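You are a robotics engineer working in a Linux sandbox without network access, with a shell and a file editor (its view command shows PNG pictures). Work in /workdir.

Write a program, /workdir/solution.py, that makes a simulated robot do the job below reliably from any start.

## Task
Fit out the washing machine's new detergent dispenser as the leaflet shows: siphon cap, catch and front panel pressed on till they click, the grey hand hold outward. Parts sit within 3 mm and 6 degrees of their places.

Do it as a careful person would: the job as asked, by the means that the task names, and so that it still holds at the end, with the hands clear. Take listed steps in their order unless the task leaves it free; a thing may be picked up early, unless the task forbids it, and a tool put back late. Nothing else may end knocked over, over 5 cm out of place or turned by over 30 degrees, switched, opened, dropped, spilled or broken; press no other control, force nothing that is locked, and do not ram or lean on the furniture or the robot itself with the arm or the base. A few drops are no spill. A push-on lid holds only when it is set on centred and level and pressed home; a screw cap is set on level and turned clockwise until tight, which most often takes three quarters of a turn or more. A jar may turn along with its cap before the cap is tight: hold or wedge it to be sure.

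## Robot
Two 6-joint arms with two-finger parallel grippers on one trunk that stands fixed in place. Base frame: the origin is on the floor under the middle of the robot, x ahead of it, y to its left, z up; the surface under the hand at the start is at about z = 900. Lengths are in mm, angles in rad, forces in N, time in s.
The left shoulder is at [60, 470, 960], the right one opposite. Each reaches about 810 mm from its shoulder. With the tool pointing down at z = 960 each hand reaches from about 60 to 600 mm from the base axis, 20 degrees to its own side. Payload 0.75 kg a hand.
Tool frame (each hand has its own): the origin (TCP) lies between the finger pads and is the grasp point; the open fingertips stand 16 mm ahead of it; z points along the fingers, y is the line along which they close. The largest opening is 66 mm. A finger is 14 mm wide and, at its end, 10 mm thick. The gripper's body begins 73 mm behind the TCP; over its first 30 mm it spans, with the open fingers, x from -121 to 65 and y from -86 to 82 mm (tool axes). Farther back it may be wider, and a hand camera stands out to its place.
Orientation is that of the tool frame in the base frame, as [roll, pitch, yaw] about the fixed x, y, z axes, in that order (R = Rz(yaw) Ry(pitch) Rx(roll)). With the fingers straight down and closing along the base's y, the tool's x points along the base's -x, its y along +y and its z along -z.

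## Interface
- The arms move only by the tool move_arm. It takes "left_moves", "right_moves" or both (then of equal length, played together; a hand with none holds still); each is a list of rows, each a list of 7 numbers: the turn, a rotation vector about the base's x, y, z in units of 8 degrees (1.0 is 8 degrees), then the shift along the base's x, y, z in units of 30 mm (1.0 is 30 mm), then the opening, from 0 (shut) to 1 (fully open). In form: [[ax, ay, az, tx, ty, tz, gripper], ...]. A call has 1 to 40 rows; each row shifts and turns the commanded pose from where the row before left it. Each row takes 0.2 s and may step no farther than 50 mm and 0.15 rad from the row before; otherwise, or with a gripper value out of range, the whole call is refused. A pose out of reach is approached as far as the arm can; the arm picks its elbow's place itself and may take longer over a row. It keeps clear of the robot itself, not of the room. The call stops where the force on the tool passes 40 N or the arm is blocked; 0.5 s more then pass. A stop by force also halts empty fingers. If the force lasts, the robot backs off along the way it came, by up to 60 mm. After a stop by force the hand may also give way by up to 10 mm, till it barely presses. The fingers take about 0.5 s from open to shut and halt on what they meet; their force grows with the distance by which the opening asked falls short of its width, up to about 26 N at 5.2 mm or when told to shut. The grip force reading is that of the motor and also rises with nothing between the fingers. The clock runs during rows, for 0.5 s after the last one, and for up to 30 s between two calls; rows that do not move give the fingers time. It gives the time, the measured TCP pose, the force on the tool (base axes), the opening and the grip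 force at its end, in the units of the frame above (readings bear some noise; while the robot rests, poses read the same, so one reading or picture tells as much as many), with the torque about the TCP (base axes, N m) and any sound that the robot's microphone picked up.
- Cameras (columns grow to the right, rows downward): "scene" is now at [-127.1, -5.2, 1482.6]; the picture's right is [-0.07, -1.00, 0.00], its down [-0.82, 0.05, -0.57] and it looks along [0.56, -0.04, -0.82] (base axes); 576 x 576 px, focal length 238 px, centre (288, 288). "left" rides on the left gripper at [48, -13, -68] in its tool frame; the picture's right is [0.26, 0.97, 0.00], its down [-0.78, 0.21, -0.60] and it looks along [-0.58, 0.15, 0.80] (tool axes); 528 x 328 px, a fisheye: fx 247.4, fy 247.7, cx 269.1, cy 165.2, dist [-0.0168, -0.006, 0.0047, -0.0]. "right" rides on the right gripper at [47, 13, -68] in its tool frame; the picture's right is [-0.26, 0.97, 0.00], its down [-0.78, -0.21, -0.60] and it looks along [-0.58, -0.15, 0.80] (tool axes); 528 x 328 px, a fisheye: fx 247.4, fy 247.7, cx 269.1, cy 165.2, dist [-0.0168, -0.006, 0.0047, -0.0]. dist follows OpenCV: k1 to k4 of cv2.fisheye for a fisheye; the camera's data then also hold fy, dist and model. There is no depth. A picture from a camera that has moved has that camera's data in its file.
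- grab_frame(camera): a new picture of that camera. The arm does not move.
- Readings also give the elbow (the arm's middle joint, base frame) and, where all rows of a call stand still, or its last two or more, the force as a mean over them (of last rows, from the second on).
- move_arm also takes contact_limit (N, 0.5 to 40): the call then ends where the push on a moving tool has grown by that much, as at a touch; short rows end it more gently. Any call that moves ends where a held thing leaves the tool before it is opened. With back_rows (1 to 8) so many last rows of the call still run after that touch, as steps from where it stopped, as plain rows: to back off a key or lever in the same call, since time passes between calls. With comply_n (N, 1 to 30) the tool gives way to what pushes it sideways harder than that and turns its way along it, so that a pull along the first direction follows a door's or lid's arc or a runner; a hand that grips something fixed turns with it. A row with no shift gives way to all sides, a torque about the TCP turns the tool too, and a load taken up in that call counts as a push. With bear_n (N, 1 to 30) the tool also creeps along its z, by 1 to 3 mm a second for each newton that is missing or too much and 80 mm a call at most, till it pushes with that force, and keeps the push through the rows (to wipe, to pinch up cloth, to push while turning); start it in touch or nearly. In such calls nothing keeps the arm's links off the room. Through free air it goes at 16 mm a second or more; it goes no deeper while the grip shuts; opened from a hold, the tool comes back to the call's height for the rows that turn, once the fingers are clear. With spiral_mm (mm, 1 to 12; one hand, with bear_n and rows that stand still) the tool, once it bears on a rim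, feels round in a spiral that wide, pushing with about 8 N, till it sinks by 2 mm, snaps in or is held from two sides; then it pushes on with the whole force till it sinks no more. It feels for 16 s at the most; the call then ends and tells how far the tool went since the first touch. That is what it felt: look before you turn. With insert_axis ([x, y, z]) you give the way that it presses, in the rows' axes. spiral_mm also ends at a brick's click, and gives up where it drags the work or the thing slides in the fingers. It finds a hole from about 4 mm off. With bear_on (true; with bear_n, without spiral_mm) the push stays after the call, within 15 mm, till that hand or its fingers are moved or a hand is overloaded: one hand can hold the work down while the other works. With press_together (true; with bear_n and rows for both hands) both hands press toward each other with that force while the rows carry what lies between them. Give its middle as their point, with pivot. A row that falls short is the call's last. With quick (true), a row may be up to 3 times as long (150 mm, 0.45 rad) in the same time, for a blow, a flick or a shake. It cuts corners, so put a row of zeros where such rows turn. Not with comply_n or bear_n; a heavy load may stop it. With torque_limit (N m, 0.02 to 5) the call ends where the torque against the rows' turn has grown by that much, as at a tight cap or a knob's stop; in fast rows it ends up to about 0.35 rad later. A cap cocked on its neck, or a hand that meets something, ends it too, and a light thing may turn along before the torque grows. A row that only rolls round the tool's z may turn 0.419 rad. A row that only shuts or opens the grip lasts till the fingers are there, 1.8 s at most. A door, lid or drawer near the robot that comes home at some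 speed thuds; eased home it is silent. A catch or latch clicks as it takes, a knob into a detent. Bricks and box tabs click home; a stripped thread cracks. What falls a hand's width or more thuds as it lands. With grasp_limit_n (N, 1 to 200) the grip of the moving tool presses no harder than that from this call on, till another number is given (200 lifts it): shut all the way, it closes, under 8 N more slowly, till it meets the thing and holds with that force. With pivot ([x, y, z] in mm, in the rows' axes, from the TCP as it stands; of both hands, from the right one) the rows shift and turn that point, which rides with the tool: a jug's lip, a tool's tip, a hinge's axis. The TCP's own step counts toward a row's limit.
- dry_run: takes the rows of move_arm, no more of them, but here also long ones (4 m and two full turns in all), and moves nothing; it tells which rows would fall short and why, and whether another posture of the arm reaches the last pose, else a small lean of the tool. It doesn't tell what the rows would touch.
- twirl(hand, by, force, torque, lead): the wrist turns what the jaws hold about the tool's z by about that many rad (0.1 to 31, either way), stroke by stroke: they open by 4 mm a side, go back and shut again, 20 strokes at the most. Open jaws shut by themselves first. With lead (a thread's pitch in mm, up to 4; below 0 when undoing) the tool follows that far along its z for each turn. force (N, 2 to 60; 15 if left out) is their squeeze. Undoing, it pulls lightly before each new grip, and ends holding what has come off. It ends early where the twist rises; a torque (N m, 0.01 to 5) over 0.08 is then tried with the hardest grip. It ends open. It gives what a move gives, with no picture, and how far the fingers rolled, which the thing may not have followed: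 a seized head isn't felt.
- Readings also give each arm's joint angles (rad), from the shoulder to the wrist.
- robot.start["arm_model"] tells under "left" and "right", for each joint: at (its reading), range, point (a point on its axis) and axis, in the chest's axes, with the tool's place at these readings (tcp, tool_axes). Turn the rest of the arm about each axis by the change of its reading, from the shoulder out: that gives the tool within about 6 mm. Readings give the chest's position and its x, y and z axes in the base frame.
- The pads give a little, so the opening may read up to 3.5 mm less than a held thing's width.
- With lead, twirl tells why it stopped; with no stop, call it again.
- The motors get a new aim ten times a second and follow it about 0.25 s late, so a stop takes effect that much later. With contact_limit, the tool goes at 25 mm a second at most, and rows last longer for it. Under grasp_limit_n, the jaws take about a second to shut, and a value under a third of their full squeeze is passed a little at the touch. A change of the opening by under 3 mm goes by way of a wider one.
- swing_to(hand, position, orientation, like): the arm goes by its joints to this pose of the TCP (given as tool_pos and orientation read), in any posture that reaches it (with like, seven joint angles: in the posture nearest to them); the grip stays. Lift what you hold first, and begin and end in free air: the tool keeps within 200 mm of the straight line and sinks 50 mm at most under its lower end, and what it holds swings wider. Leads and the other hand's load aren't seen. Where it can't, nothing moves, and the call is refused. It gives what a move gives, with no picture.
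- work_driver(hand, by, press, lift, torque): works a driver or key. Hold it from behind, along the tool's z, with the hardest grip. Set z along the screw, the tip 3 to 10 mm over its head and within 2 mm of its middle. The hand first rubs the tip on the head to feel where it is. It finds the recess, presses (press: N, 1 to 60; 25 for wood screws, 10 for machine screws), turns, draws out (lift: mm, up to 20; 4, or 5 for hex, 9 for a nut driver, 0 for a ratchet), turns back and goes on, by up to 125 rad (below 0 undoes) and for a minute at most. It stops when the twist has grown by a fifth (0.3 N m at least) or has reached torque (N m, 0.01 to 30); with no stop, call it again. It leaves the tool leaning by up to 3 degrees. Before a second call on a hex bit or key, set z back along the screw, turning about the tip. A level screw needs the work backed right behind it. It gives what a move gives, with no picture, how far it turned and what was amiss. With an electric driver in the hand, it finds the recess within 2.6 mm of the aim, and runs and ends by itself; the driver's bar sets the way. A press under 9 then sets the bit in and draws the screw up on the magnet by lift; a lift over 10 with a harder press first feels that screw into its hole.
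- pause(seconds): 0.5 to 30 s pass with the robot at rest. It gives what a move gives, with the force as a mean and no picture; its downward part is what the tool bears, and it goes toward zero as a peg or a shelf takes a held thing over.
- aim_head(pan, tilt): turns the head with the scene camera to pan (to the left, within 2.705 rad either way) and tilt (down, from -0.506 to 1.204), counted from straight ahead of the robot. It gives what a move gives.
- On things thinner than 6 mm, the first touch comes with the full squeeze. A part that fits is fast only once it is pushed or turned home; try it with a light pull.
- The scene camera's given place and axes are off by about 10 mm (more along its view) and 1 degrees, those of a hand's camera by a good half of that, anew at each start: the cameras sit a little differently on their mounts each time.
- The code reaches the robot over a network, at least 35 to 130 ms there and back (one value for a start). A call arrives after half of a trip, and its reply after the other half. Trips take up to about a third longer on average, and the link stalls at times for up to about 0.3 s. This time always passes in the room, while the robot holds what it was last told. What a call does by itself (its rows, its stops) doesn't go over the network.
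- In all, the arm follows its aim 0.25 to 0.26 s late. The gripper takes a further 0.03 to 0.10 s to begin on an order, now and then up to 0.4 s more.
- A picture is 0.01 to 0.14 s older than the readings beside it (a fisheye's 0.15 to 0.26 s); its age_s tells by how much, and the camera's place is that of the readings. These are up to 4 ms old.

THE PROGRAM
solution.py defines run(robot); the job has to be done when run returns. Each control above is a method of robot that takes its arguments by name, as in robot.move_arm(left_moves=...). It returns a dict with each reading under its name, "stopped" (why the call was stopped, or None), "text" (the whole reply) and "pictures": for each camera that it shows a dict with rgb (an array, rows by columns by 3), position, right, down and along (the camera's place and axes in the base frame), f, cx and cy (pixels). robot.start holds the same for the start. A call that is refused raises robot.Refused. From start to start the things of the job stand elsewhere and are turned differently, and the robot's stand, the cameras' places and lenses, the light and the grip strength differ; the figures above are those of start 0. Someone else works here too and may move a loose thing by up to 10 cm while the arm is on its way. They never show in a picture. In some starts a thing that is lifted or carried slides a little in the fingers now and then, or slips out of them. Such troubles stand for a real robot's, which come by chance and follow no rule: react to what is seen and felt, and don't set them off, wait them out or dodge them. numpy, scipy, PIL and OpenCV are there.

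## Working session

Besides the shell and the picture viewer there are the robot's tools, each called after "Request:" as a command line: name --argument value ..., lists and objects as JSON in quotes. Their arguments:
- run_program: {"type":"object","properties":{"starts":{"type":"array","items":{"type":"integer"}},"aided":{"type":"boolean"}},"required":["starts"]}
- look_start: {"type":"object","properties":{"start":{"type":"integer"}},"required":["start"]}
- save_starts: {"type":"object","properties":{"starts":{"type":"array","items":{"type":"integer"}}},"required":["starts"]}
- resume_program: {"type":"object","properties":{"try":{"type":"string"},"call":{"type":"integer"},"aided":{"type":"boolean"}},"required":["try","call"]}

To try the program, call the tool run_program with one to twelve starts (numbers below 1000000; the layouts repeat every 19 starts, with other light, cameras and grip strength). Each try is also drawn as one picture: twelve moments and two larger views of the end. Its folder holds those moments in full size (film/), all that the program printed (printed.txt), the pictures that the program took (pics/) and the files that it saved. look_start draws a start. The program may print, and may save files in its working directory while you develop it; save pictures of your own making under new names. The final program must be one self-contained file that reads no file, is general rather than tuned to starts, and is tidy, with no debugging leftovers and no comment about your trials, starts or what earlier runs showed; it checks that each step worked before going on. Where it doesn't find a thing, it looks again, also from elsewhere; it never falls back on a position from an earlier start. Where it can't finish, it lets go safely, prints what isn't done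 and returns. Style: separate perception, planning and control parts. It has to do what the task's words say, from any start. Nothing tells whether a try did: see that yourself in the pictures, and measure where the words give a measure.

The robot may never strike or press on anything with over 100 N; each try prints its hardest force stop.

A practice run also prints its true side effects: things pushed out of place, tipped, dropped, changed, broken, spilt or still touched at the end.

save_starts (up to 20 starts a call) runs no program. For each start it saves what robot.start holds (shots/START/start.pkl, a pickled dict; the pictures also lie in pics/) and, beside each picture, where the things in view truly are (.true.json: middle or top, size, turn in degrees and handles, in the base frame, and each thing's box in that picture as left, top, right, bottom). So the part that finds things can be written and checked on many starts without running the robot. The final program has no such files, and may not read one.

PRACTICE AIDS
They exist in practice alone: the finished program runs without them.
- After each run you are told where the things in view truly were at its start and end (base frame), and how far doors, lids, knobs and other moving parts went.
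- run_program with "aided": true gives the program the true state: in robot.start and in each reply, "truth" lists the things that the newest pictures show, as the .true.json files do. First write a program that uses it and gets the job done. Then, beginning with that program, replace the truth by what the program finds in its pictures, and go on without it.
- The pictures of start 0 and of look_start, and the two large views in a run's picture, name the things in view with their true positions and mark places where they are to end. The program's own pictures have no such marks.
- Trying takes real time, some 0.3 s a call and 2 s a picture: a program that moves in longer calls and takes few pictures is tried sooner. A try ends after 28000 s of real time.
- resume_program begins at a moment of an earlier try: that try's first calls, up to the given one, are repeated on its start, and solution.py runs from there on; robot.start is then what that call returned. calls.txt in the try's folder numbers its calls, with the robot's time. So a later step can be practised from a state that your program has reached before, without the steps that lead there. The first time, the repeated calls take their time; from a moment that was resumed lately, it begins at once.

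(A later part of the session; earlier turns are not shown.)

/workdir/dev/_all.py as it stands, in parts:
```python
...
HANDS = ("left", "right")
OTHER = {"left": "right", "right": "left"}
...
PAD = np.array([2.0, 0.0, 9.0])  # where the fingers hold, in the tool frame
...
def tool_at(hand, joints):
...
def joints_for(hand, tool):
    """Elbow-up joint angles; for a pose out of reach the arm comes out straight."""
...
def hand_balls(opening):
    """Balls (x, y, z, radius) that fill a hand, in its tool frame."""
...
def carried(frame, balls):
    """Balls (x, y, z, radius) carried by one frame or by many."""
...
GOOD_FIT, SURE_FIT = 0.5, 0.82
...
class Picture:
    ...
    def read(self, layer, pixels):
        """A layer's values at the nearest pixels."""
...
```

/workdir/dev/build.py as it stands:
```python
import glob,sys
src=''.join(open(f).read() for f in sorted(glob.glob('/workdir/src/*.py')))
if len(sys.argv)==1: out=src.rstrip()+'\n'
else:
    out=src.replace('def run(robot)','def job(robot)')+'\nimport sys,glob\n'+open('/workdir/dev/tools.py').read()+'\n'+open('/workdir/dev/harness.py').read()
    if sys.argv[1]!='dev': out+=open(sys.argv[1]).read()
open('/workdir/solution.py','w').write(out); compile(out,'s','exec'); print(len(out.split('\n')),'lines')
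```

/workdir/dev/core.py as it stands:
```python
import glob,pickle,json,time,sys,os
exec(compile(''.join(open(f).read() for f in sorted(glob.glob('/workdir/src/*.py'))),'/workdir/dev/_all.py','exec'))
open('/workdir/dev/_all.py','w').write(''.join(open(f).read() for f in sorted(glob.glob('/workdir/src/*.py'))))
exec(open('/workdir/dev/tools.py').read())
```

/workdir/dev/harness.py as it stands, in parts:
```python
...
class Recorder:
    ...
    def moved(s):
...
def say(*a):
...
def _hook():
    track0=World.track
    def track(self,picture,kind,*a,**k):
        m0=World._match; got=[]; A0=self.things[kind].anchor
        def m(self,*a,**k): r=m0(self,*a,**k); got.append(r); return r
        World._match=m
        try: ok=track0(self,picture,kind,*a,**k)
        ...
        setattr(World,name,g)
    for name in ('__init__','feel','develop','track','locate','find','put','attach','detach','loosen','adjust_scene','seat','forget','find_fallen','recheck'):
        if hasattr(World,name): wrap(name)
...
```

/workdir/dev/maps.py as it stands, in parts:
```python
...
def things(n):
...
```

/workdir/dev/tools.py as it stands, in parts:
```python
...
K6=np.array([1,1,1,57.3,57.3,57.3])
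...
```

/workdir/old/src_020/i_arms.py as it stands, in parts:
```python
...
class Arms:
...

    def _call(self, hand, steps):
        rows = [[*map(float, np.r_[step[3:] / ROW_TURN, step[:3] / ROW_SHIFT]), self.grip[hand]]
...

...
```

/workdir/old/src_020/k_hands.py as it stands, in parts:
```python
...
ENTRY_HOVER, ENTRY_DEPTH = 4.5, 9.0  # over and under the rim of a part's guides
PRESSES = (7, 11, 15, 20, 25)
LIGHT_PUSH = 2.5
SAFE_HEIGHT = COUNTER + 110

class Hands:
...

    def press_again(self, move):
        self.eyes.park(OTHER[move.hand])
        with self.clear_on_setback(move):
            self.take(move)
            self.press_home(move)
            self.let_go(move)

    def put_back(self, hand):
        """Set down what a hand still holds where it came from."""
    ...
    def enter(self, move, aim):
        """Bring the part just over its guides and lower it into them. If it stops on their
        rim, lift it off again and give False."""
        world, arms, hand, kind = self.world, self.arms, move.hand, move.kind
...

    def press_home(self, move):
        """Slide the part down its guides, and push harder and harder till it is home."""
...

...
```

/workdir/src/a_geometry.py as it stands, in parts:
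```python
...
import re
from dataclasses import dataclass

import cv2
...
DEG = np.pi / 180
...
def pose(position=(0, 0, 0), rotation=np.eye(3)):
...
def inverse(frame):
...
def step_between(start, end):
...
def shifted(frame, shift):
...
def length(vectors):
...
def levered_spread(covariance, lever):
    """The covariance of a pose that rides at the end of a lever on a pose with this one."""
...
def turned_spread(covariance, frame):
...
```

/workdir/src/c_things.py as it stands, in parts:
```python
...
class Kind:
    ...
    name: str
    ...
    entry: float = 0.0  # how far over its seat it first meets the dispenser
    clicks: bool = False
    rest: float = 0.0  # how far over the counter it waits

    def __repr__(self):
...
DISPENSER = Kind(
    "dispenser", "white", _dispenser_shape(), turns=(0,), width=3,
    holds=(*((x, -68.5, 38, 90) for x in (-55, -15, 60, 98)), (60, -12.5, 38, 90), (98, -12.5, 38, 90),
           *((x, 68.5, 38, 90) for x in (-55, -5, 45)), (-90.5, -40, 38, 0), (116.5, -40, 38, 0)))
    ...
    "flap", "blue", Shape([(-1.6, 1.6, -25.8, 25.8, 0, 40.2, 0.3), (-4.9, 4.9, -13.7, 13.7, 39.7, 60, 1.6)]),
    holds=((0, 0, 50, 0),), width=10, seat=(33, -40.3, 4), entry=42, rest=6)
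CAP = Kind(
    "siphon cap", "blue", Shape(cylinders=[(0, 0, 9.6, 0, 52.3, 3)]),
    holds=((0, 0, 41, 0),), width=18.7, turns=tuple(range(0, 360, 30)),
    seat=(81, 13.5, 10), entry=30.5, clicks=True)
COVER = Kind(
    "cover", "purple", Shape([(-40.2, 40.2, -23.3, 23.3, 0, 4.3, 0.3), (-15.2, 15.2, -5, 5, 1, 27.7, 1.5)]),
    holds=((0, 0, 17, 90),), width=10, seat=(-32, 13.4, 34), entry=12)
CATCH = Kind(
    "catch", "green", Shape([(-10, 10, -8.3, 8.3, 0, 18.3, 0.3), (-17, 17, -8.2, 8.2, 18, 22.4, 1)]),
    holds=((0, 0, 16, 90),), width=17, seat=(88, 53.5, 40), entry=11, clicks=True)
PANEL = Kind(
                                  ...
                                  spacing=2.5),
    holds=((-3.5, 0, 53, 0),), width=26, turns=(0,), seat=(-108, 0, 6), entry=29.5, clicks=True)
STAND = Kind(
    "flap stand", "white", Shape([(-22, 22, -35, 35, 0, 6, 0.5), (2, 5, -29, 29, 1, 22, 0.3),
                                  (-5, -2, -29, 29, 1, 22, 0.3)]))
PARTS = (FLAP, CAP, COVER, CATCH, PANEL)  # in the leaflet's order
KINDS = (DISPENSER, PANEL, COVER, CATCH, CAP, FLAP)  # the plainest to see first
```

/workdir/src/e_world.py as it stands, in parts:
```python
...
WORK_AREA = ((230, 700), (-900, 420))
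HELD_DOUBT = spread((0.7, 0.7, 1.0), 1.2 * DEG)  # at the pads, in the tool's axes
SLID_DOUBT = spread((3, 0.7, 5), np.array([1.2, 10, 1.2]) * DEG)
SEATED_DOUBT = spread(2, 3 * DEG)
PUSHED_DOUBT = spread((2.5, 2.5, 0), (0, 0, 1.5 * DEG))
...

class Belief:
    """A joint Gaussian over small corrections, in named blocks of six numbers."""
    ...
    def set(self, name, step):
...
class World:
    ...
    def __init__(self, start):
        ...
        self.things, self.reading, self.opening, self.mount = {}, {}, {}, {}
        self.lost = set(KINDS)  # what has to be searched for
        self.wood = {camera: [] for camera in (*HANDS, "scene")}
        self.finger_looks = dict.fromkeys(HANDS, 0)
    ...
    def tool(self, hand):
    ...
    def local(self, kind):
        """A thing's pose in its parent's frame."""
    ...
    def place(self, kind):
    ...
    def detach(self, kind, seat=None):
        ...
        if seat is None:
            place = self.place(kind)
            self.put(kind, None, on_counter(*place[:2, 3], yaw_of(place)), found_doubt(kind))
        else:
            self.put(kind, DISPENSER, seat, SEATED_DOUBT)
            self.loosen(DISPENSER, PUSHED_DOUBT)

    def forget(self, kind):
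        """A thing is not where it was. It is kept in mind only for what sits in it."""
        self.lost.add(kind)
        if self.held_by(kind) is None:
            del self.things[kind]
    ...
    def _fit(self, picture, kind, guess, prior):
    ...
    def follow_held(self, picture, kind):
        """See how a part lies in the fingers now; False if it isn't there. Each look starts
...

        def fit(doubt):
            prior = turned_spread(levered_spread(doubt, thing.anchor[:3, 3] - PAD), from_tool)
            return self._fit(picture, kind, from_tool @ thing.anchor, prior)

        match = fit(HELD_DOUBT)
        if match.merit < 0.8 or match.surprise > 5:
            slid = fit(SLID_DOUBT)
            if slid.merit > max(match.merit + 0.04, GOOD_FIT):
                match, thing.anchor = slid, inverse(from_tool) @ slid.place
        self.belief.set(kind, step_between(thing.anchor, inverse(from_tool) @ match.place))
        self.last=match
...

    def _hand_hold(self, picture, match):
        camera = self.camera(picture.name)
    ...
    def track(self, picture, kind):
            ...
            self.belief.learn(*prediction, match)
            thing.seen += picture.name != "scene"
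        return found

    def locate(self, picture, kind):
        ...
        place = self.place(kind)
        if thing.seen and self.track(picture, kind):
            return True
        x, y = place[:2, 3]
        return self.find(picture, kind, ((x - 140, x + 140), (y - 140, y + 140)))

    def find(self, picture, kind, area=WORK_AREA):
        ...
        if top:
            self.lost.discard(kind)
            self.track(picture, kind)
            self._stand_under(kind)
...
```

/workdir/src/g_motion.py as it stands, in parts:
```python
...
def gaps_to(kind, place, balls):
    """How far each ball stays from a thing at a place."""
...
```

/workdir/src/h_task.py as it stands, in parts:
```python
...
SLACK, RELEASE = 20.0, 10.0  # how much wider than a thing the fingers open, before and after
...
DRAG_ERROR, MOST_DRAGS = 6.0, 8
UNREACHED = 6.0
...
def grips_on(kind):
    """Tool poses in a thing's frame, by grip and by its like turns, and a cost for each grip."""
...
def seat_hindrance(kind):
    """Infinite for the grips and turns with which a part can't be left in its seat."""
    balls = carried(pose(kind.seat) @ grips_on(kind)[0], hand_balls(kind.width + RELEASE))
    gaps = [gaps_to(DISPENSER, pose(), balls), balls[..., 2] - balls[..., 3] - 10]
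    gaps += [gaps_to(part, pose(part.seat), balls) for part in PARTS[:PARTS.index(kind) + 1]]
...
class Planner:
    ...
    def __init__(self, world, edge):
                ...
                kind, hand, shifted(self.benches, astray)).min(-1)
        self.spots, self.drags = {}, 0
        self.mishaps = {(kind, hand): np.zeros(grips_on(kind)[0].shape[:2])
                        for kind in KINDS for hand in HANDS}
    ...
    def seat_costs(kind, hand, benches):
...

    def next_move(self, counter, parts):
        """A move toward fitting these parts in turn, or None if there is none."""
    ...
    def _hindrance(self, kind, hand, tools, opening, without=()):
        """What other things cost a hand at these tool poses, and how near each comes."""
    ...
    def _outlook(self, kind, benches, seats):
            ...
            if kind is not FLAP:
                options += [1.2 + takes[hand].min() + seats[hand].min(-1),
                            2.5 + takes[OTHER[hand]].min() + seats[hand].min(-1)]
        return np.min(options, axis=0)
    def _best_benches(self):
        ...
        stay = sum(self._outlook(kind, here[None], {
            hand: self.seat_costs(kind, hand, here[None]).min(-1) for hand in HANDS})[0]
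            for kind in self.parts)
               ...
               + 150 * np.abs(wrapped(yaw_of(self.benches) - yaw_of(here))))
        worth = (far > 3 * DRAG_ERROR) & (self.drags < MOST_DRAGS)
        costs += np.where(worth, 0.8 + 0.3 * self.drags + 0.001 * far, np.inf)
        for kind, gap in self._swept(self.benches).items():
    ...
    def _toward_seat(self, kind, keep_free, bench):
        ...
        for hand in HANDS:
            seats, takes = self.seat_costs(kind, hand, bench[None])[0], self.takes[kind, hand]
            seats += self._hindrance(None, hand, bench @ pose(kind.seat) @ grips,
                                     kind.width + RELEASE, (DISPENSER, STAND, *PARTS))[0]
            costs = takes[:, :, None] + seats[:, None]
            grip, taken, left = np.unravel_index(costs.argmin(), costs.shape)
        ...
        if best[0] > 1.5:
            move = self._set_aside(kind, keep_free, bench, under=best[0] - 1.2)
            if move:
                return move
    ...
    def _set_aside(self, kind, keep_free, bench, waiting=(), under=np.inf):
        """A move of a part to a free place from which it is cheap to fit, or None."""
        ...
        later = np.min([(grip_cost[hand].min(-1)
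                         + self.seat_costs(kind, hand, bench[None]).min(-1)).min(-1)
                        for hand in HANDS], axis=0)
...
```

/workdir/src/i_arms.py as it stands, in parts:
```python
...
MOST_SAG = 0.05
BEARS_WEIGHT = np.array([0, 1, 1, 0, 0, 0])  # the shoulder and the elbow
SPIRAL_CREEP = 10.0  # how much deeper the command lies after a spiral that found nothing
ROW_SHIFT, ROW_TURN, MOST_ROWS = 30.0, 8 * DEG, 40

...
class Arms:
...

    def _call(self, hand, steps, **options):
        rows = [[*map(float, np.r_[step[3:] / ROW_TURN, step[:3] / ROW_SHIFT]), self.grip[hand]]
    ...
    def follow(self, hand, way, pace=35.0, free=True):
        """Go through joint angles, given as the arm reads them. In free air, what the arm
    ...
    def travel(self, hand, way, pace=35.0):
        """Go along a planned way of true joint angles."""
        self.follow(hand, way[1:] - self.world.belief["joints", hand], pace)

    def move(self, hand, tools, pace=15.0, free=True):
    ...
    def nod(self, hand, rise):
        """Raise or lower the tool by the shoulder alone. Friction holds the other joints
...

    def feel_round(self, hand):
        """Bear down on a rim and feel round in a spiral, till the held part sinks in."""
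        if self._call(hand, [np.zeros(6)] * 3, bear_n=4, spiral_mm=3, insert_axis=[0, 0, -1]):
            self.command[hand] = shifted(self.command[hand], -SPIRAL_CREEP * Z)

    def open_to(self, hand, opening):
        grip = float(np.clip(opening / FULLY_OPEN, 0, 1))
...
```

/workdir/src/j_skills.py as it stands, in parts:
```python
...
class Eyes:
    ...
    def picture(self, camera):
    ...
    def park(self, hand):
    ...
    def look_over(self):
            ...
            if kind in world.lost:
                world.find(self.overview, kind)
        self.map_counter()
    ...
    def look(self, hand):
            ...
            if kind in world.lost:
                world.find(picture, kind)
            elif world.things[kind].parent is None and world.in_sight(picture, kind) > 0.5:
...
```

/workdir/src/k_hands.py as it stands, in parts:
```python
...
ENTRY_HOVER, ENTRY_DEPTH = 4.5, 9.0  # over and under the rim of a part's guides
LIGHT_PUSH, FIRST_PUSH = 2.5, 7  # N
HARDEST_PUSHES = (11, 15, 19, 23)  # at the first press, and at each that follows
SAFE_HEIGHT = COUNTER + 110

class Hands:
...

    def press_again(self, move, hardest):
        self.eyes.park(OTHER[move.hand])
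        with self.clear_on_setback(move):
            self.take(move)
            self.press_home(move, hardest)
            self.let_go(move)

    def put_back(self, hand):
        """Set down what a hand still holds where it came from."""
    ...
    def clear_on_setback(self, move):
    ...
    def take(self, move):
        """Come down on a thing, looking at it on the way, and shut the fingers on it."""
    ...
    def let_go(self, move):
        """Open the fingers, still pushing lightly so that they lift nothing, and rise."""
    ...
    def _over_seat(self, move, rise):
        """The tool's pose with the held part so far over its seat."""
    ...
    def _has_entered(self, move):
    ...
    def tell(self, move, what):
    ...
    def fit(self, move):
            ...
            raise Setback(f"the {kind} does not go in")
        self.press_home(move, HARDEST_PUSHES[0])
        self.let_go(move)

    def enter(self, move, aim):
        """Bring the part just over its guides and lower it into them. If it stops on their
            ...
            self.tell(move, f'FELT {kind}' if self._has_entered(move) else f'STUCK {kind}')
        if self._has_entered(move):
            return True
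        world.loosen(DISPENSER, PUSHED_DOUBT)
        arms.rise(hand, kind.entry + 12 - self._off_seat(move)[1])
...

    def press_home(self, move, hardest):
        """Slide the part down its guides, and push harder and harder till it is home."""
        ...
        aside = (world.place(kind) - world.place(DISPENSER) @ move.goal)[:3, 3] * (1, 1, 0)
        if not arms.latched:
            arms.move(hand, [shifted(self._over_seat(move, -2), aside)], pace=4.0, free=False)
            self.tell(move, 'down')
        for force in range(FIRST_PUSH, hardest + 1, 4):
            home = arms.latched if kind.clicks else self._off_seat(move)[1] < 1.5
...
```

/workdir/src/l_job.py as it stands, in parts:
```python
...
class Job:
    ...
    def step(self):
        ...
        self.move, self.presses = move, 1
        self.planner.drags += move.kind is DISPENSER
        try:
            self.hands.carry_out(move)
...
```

```bash
cd /workdir && cp old/src_020/k_hands.py src/k_hands.py && cp old/src_020/e_world.py src/e_world.py && python3 - <<'E'
def sub(f,a,b,n=1):
    s=open(f).read(); assert s.count(a)==n,(f,a,s.count(a)); open(f,'w').write(s.replace(a,b))
f='src/i_arms.py'
sub(f,'''SPIRAL_CREEP = 10.0  # how much deeper the command lies after a spiral that found nothing
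''','')
sub(f,'''    def _call(self, hand, steps, **options):''','''    def _call(self, hand, steps):''')
sub(f,''', **options)''',''')''')
sub(f,'''    def feel_round(self, hand):
        """Bear down on a rim and feel round in a spiral, till the held part sinks in."""
        if self._call(hand, [np.zeros(6)] * 3, bear_n=4, spiral_mm=3, insert_axis=[0, 0, -1]):
            self.command[hand] = shifted(self.command[hand], -SPIRAL_CREEP * Z)

''','')
sub(f,'''        """Go along a planned way of true joint angles."""
        self.follow(hand, way[1:] - self.world.belief["joints", hand], pace)
''','''        """Go along a planned way of true joint angles. More sag than the arm can have
        means that the command is not where it was thought to be."""
        self.follow(hand, way[1:] - self.world.belief["joints", hand], pace)
        excess = self.sag[hand] - np.clip(self.sag[hand], -0.6 * MOST_SAG, 0.6 * MOST_SAG)
        self.command[hand] = tool_at(hand, joints_for(hand, self.command[hand]) - excess)
        self.sag[hand] -= excess
''')

f='src/c_things.py'
sub(f,'''    clicks: bool = False
''','''    clicks: bool = False
    regrip: float = 0.0  # how much higher it may have to be held to be pressed home
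''')
sub(f,'holds=((0, 0, 50, 0),)','holds=((0, 0, 45, 0),)')
sub(f,'holds=((0, 0, 41, 0),)','holds=((0, 0, 38, 0),)')
sub(f,'entry=30.5, clicks=True)','entry=30.5, clicks=True, regrip=4)')
sub(f,'holds=((0, 0, 17, 90),)','holds=((0, 0, 15, 90),)')
sub(f,'holds=((0, 0, 16, 90),), width=17, seat=(88, 53.5, 40), entry=11, clicks=True)','holds=((0, 0, 13, 90),), width=17, seat=(88, 53.5, 40), entry=11, clicks=True, regrip=4.5)')
sub(f,'''holds=((-3.5, 0, 53, 0),), width=26, turns=(0,), seat=(-108, 0, 6), entry=29.5, clicks=True)''','''holds=((-3.5, 0, 45, 0),), width=26, turns=(0,),
    seat=(-108, 0, 6), entry=29.5, clicks=True, regrip=9)''')

f='src/h_task.py'
sub(f,'''    balls = carried(pose(kind.seat) @ grips_on(kind)[0], hand_balls(kind.width + RELEASE))
''','''    tools = pose(kind.seat + kind.regrip * Z) @ grips_on(kind)[0]
    balls = carried(tools, hand_balls(kind.width + RELEASE))
''')
sub(f,'''        self.spots, self.drags = {}, 0
''','''        self.spots, self.moved = {}, dict.fromkeys(KINDS, 0)
''')
sub(f,'''        worth = (far > 3 * DRAG_ERROR) & (self.drags < MOST_DRAGS)
        costs += np.where(worth, 0.8 + 0.3 * self.drags + 0.001 * far, np.inf)''','''        worth = (far > 3 * DRAG_ERROR) & (self.moved[DISPENSER] < MOST_DRAGS)
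        costs += np.where(worth, 0.8 + 0.3 * self.moved[DISPENSER] + 0.001 * far, np.inf)''')
sub(f,'''    def next_move(self''','''    def _clear_seat_costs(self, kind, hand, bench):
        """The cost of each grip and turn at a part's seat, with the clutter round that bench."""
        tools = bench @ pose(kind.seat) @ grips_on(kind)[0]
        return self.seat_costs(kind, hand, bench[None])[0] + self._hindrance(
            None, hand, tools, kind.width + RELEASE, (DISPENSER, STAND, *PARTS))[0]

    def _detour(self, kind):
        """The cost of setting a part down on its way to its seat; it grows if that recurs."""
        return 1.2 + 0.5 * max(0, self.moved[kind] - 2)

    def next_move(self''')
sub(f,'''                options += [1.2 + takes[hand].min() + seats[hand].min(-1),
                            2.5 + takes[OTHER[hand]].min() + seats[hand].min(-1)]''','''                take = min(takes[hand].min(), 1.3 + takes[OTHER[hand]].min())
                options.append(self._detour(kind) + take + seats[hand].min(-1))''')
sub(f,'''            hand: self.seat_costs(kind, hand, here[None]).min(-1) for hand in HANDS})[0]''','''            hand: self._clear_seat_costs(kind, hand, here)[None].min(-1) for hand in HANDS})[0]''')
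sub(f,'''            seats, takes = self.seat_costs(kind, hand, bench[None])[0], self.takes[kind, hand]
            seats += self._hindrance(None, hand, bench @ pose(kind.seat) @ grips,
                                     kind.width + RELEASE, (DISPENSER, STAND, *PARTS))[0]
''','''            seats, takes = self._clear_seat_costs(kind, hand, bench), self.takes[kind, hand]
''')
sub(f,'''            move = self._set_aside(kind, keep_free, bench, under=best[0] - 1.2)
''','''            under = min(best[0] - self._detour(kind), UNREACHED)
            move = self._set_aside(kind, keep_free, bench, under=under)
''')
sub(f,'''                         + self.seat_costs(kind, hand, bench[None]).min(-1)).min(-1)''','''                         + self._clear_seat_costs(kind, hand, bench).min(-1)).min(-1)''')
sub('src/l_job.py','''        self.planner.drags += move.kind is DISPENSER
''','''        self.planner.moved[move.kind] += not move.fits
''')

f='src/e_world.py'
sub(f,'''        self.lost = set(KINDS)  # what has to be searched for
''','''        self.lost = dict.fromkeys(KINDS, WORK_AREA)  # what has to be searched for, and where
        self.met = set()  # what has been seen from close by
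''')
sub(f,'''        self.lost.add(kind)
''','''        self.lost[kind] = round_about(self.place(kind), 220) if kind in self.met else WORK_AREA
''')
sub(f,'''            self.lost.discard(kind)
''','''            self.lost.pop(kind, None)
''')
sub(f,'''            thing.seen += picture.name != "scene"
''','''            if picture.name in HANDS:
                thing.seen += 1
                self.met.add(kind)
''')
sub(f,'''        place = self.place(kind)
        if thing.seen and self.track(picture, kind):
            return True
        x, y = place[:2, 3]
        return self.find(picture, kind, ((x - 140, x + 140), (y - 140, y + 140)))

    def find(self, picture, kind, area=WORK_AREA):''','''        if thing.seen and self.track(picture, kind):
            return True
        return self.find(picture, kind, round_about(self.place(kind), 140))

    def find(self, picture, kind, area):''')
sub(f,'''class Belief:''','''def round_about(place, reach):
    """The area of the counter within reach of a place."""
    return tuple((middle - reach, middle + reach) for middle in place[:2, 3])


class Belief:''')
sub(f,'''        def fit(doubt):
            prior = turned_spread(levered_spread(doubt, thing.anchor[:3, 3] - PAD), from_tool)
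            return self._fit(picture, kind, from_tool @ thing.anchor, prior)

        match = fit(HELD_DOUBT)
        if match.merit < 0.8 or match.surprise > 5:
            slid = fit(SLID_DOUBT)
            if slid.merit > max(match.merit + 0.04, GOOD_FIT):
                match, thing.anchor = slid, inverse(from_tool) @ slid.place
''','''        def fit(doubt, sunk=0):
            anchor = shifted(thing.anchor, -sunk * self.tool(thing.parent)[2, :3])
            prior = turned_spread(levered_spread(doubt, anchor[:3, 3] - PAD), from_tool)
            return self._fit(picture, kind, from_tool @ anchor, prior)

        match = fit(HELD_DOUBT)
        if match.merit < 0.8 or match.surprise > 5:
            slid = fit(SLID_DOUBT)
            if slid.merit < GOOD_FIT + 0.1:
                slid = max(slid, fit(SLID_DOUBT, sunk=18), key=lambda match: match.merit)
            if slid.merit > max(match.merit + 0.04, GOOD_FIT):
                match, thing.anchor = slid, inverse(from_tool) @ slid.place
''')
sub(f,'''    def _hand_hold(self''','''    def has_pivoted(self, picture, kind):
        """Whether a held part is seen to have turned in the fingers; only then is that believed."""
        thing, before = self.things[kind], self.local(kind)
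        kept = thing.anchor, self.belief[kind]
        seen = self.follow_held(picture, kind)
        say('pivot', kind, seen, round(self.last.merit, 2), step_between(before, self.local(kind)) * K6)
        if seen and length(step_between(before, self.local(kind))[3:]) > PIVOT:
            return True
        thing.anchor = kept[0]
        self.belief.set(kind, kept[1])
        return False

    def _hand_hold(self''')
sub(f,'''SEATED_DOUBT =''','''PIVOT = 8 * DEG
SEATED_DOUBT =''')
sub('src/j_skills.py','''                world.find(self.overview, kind)''','''                world.find(self.overview, kind, world.lost[kind])''')
sub('src/j_skills.py','''                world.find(picture, kind)''','''                world.find(picture, kind, world.lost[kind])''')

f='src/k_hands.py'
sub(f,'''PRESSES = (7, 11, 15, 20, 25)
LIGHT_PUSH = 2.5
''','''LIGHT_PUSH, FIRST_PUSH = 2.5, 7  # N
HARDEST_PUSHES = (11, 15, 19, 23)  # at the first press, and at each that follows
''')
sub(f,'''    def press_again(self, move):
        self.eyes.park(OTHER[move.hand])
        with self.clear_on_setback(move):
            self.take(move)
            self.press_home(move)''','''    def press_again(self, move, hardest):
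        """Take a part that stands in its guides, high enough for the fingers to stay clear
        of the dispenser's walls, and press it home."""
        move = replace(move, grip=shifted(move.grip, move.kind.regrip * Z))
        self.eyes.park(OTHER[move.hand])
        with self.clear_on_setback(move):
            self.take(move)
            self.press_home(move, hardest)''')
sub('src/a_geometry.py','from dataclasses import dataclass\n','from dataclasses import dataclass, replace\n')
sub(f,'''        self.press_home(move)
        self.let_go(move)

    def enter''','''        self.press_home(move, HARDEST_PUSHES[0])
        self.let_go(move)

    def enter''')
sub(f,'''    def press_home(self, move):''','''    def press_home(self, move, hardest):''')
sub(f,'''        arms.move(hand, [shifted(self._over_seat(move, -2), aside)], pace=4.0, free=False)
        self.tell(move, 'down')
        for force in PRESSES if kind.clicks else PRESSES[:2]:''','''        if not arms.latched:
            arms.move(hand, [shifted(self._over_seat(move, -2), aside)], pace=4.0, free=False)
            self.tell(move, 'down')
        for force in range(FIRST_PUSH, hardest + 1, 4):''')
sub(f,'''        rim, lift it off again and give False."""''','''        rim, or only turns in the fingers, lift it off again and give False."""''')
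sub(f,'''        if self._has_entered(move):
            return True
        arms.nod(hand, kind.entry + ENTRY_HOVER''','''        if self._has_entered(move) and (
                arms.latched or not world.has_pivoted(self.eyes.picture(hand), kind)):
            return True
        arms.nod(hand, kind.entry + ENTRY_HOVER''')
sub('dev/harness.py',"'find_fallen','recheck'","'has_pivoted'")
E
grep -n "GOOD_FIT *[,=]" src/d_*.py | head -2; cat > /tmp/q.py <<'E'
exec(open('/workdir/dev/core.py').read())
for k in PARTS:
    h=seat_hindrance(k); print(k,np.isfinite(h).sum(1))
    b=carried(pose(k.rest*Z)@grips_on(k)[0][:,0],hand_balls(k.width+SLACK))
    print('   own',gaps_to(k,pose(k.rest*Z),b).min(-1).round(1),'counter',(b[...,2]-b[...,3]).min(-1).round(1)[:9])
E
python3 /tmp/q.py; sed -n '/^class Obstacles/,/^def [a-z]/p' src/g_motion.py | head -60
```

```text
8:GOOD_FIT, SURE_FIT = 0.5, 0.82
flap [2 2 2 2 2 2 2 2 2]
   own [10.1 10.1 10.1 10.1 10.1 10.1 10.1 10.1 10.1] counter [44.  43.8 43.5 43.6 43.1 43.6 42.8 27.  42.7]
siphon cap [ 8  8  8 10  8 10  8  8 10]
   own [9.8 9.8 9.8 9.8 9.8 9.8 9.8 9.8 9.8] counter [31.  30.8 30.5 30.6 30.1 30.6 29.8 14.  29.7]
cover [2 2 2 2 2 2 2 1 1]
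   own [3.7 3.5 3.2 3.3 2.8 3.3 2.5 3.4 2.4] counter [ 8.   7.8  7.5  7.6  7.1  7.6  6.8 -9.   6.7]
catch [2 2 2 2 2 2 2 1 2]
   own [10.2 10.2 10.2 10.2 10.2 10.2 10.2 10.2 10.2] counter [  6.    5.8   5.5   5.6   5.1   5.6   4.8 -11.    4.7]
front panel [1 1 1 1 1 1 1 1 1 1 1 1 1 1 1 1 1 1]
   own [10.  10.  10.  10.  10.  10.  10.   6.4  3.4 10.  10.  10.  10.  10.  10.  10.   6.4  3.4] counter [38.  37.8 37.5 37.6 37.1 37.6 36.8 21.  36.7]
class Obstacles:
    """All that a hand must keep clear of, as it stands now."""

    def __init__(self, world, counter, hand, without=(), other_arm=True):
        self.counter, self.hand = counter, hand
        self.held = [kind for kind, thing in world.things.items() if thing.parent == hand]
        self.things = {kind: world.place(kind) for kind in world.things
                       if kind not in (*self.held, *without)}
        self.tool_balls = np.vstack([hand_balls(world.opening[hand])] + [
            carried(world.local(kind), kind.shape.balls) for kind in self.held])
        other = OTHER[hand]
        self.arm = np.zeros((0, 4))
        if other_arm:
            self.keep_from(other, world.tool(other), world.opening[other])

    def keep_from(self, hand, tool, opening):
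        self.arm = np.vstack([self.arm, arm_balls(hand, joints_for(hand, tool), hand_balls(opening))])

    def gaps(self, balls):
        """For each obstacle, how far sets of balls stay from it."""
        middles, radii = balls[..., :3], balls[..., 3]
        over = np.maximum(middles[..., 2] - COUNTER, self.counter.edge - 30 - middles[..., 0])
        gaps = {"counter": over - radii,
                "clutter": self.counter.distance(middles) - radii - self.counter.margin}
        gaps.update({kind: gaps_to(kind, place, balls) for kind, place in self.things.items()})
        if len(self.arm):
            apart = length(middles[..., None, :] - self.arm[:, :3]) - self.arm[:, 3]
            gaps["arm"] = apart.min(-1) - radii - ARM_MARGIN
        return {obstacle: gap.min(-1) for obstacle, gap in gaps.items()}

    def clearance(self, joints):
        """How far the arm and its load stay from everything, for each set of joint angles."""
        return np.min(list(self.gaps(arm_balls(self.hand, joints, self.tool_balls)).values()), 0)


def drawn_in(hand, joints, radius=110.0, height=1120.0):
```

```bash
cd /workdir && sed -i 's/holds=((0, 0, 13, 90),), width=17, seat=(88, 53.5, 40), entry=11, clicks=True, regrip=4.5)/holds=((0, 0, 14, 90),), width=17, seat=(88, 53.5, 40), entry=11, clicks=True, regrip=3.5)/' src/c_things.py && grep -n "drags\|\.lost" dev/p3.py dev/replay.py dev/mkc*.py | cut -c1-200; sed -i 's/\([A-Za-z_]*\)\.drags *+= *\([a-z_]*\)\.kind is DISPENSER/\1.moved[\2.kind]+=not \2.fits/' dev/p3.py; grep -n "moved\[" dev/p3.py | cut -c1-200; (timeout 500 python3 dev/p3.py 16:1 17:1 18:1 0:2 1:2 2:2 > /tmp/a.txt 2>&1 &) ; timeout 500 python3 dev/p3.py 3:1 4:1 5:1 6:2 7:2 8:2 > /tmp/b.txt 2>&1; sleep 20; tail -n 7 /tmp/a.txt /tmp/b.txt | cut -c1-220
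```

```text
dev/p3.py:36:        P.drags+=m.kind is DISPENSER; h=m.hand; o=OTHER[h]; notes=''
36:        P.moved[m.kind]+=not m.fits; h=m.hand; o=OTHER[h]; notes=''
==> /tmp/a.txt <==
  File "/workdir/dev/p3.py", line 51, in <module>
    for a in sys.argv[1:]: play(*map(int,a.split(':')))
                           ~~~~^^^^^^^^^^^^^^^^^^^^^^^^
  File "/workdir/dev/p3.py", line 25, in play
    rng=np.random.default_rng([n,seed]); cv,cv2_,places=pickle.load(open(f'/workdir/dev/counters/{n}.pkl','rb')); C=Counter.__new__(Counter); vars(C).update(cv); C2=Counter.__new__(Counter); vars(C2).update(cv2_)
                                                                    ~~~~^^^^^^^^^^^^^^^^^^^^^^^^^^^^^^^^^^^^^^^
FileNotFoundError: [Errno 2] No such file or directory: '/workdir/dev/counters/16.pkl'

==> /tmp/b.txt <==
  File "/workdir/dev/p3.py", line 51, in <module>
    for a in sys.argv[1:]: play(*map(int,a.split(':')))
                           ~~~~^^^^^^^^^^^^^^^^^^^^^^^^
  File "/workdir/dev/p3.py", line 25, in play
    rng=np.random.default_rng([n,seed]); cv,cv2_,places=pickle.load(open(f'/workdir/dev/counters/{n}.pkl','rb')); C=Counter.__new__(Counter); vars(C).update(cv); C2=Counter.__new__(Counter); vars(C2).update(cv2_)
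                                                                    ~~~~^^^^^^^^^^^^^^^^^^^^^^^^^^^^^^^^^^^^^^^
FileNotFoundError: [Errno 2] No such file or directory: '/workdir/dev/counters/6.pkl'
```

```bash
cd /workdir && ls dev/counters | tr '\n' ' '; (timeout 500 python3 dev/p3.py 3:1 4:1 5:1 > /tmp/a.txt 2>&1 &) ; ls dev/counters | sed 's/.pkl//' | sort -n | tail -4 | sed 's/$/:2/' | xargs timeout 500 python3 dev/p3.py  > /tmp/b.txt 2>&1; sleep 10; tail -n 7 /tmp/a.txt /tmp/b.txt | cut -c1-220; python3 dev/build.py dev
```

```text
0.pkl 1.pkl 10.pkl 11.pkl 13.pkl 14.pkl 17.pkl 18.pkl 2.pkl 3.pkl 4.pkl 5.pkl 7.pkl 8.pkl 9.pkl ==> /tmp/a.txt <==
3:1 ok 9 R>sip0 L>fro24 L>dis12 Rfla12 Rsip12 *cov to 374,-297 Rcov24 Rcat12 Lfro12
4:1 ok 9 R>cov12 *fro to 431,-86 R>fro12 R>dis36 Rfla0 Rsip0 Rcov12 Rcat0 Rfro24
5:1 ok 11 R>fro48 L>dis36 R>sip0 R>cat0 R>dis24 *fro to 621,-443 Rfla24 Rsip12 Rcov24 Rcat12 Rfro36

==> /tmp/b.txt <==
13:2 ok 10 R>cov24 L>fro36 *dis to 612,329 L>dis12 Rfla36 Rsip36 Rcov24 Rcat24 R>dis48 Lfro24
14:2 ok 9 R>cov12 L>dis24 Rfla36 Rsip36 Rcov12 *cat to 543,-386 BOLD Rcat36 Rfro12
17:2 ok 8 R>fro12 R>dis36 *cov to 368,-550 Rfla12 Rsip12 Rcov0 Rcat12 Rfro0
18:2 ok 10 R>fro24 *sip to 569,-236 R>cat0 R>fro0 L>dis36 Rfla12 Rsip24 Rcov12 Rcat0 Rfro36
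2287 lines
```

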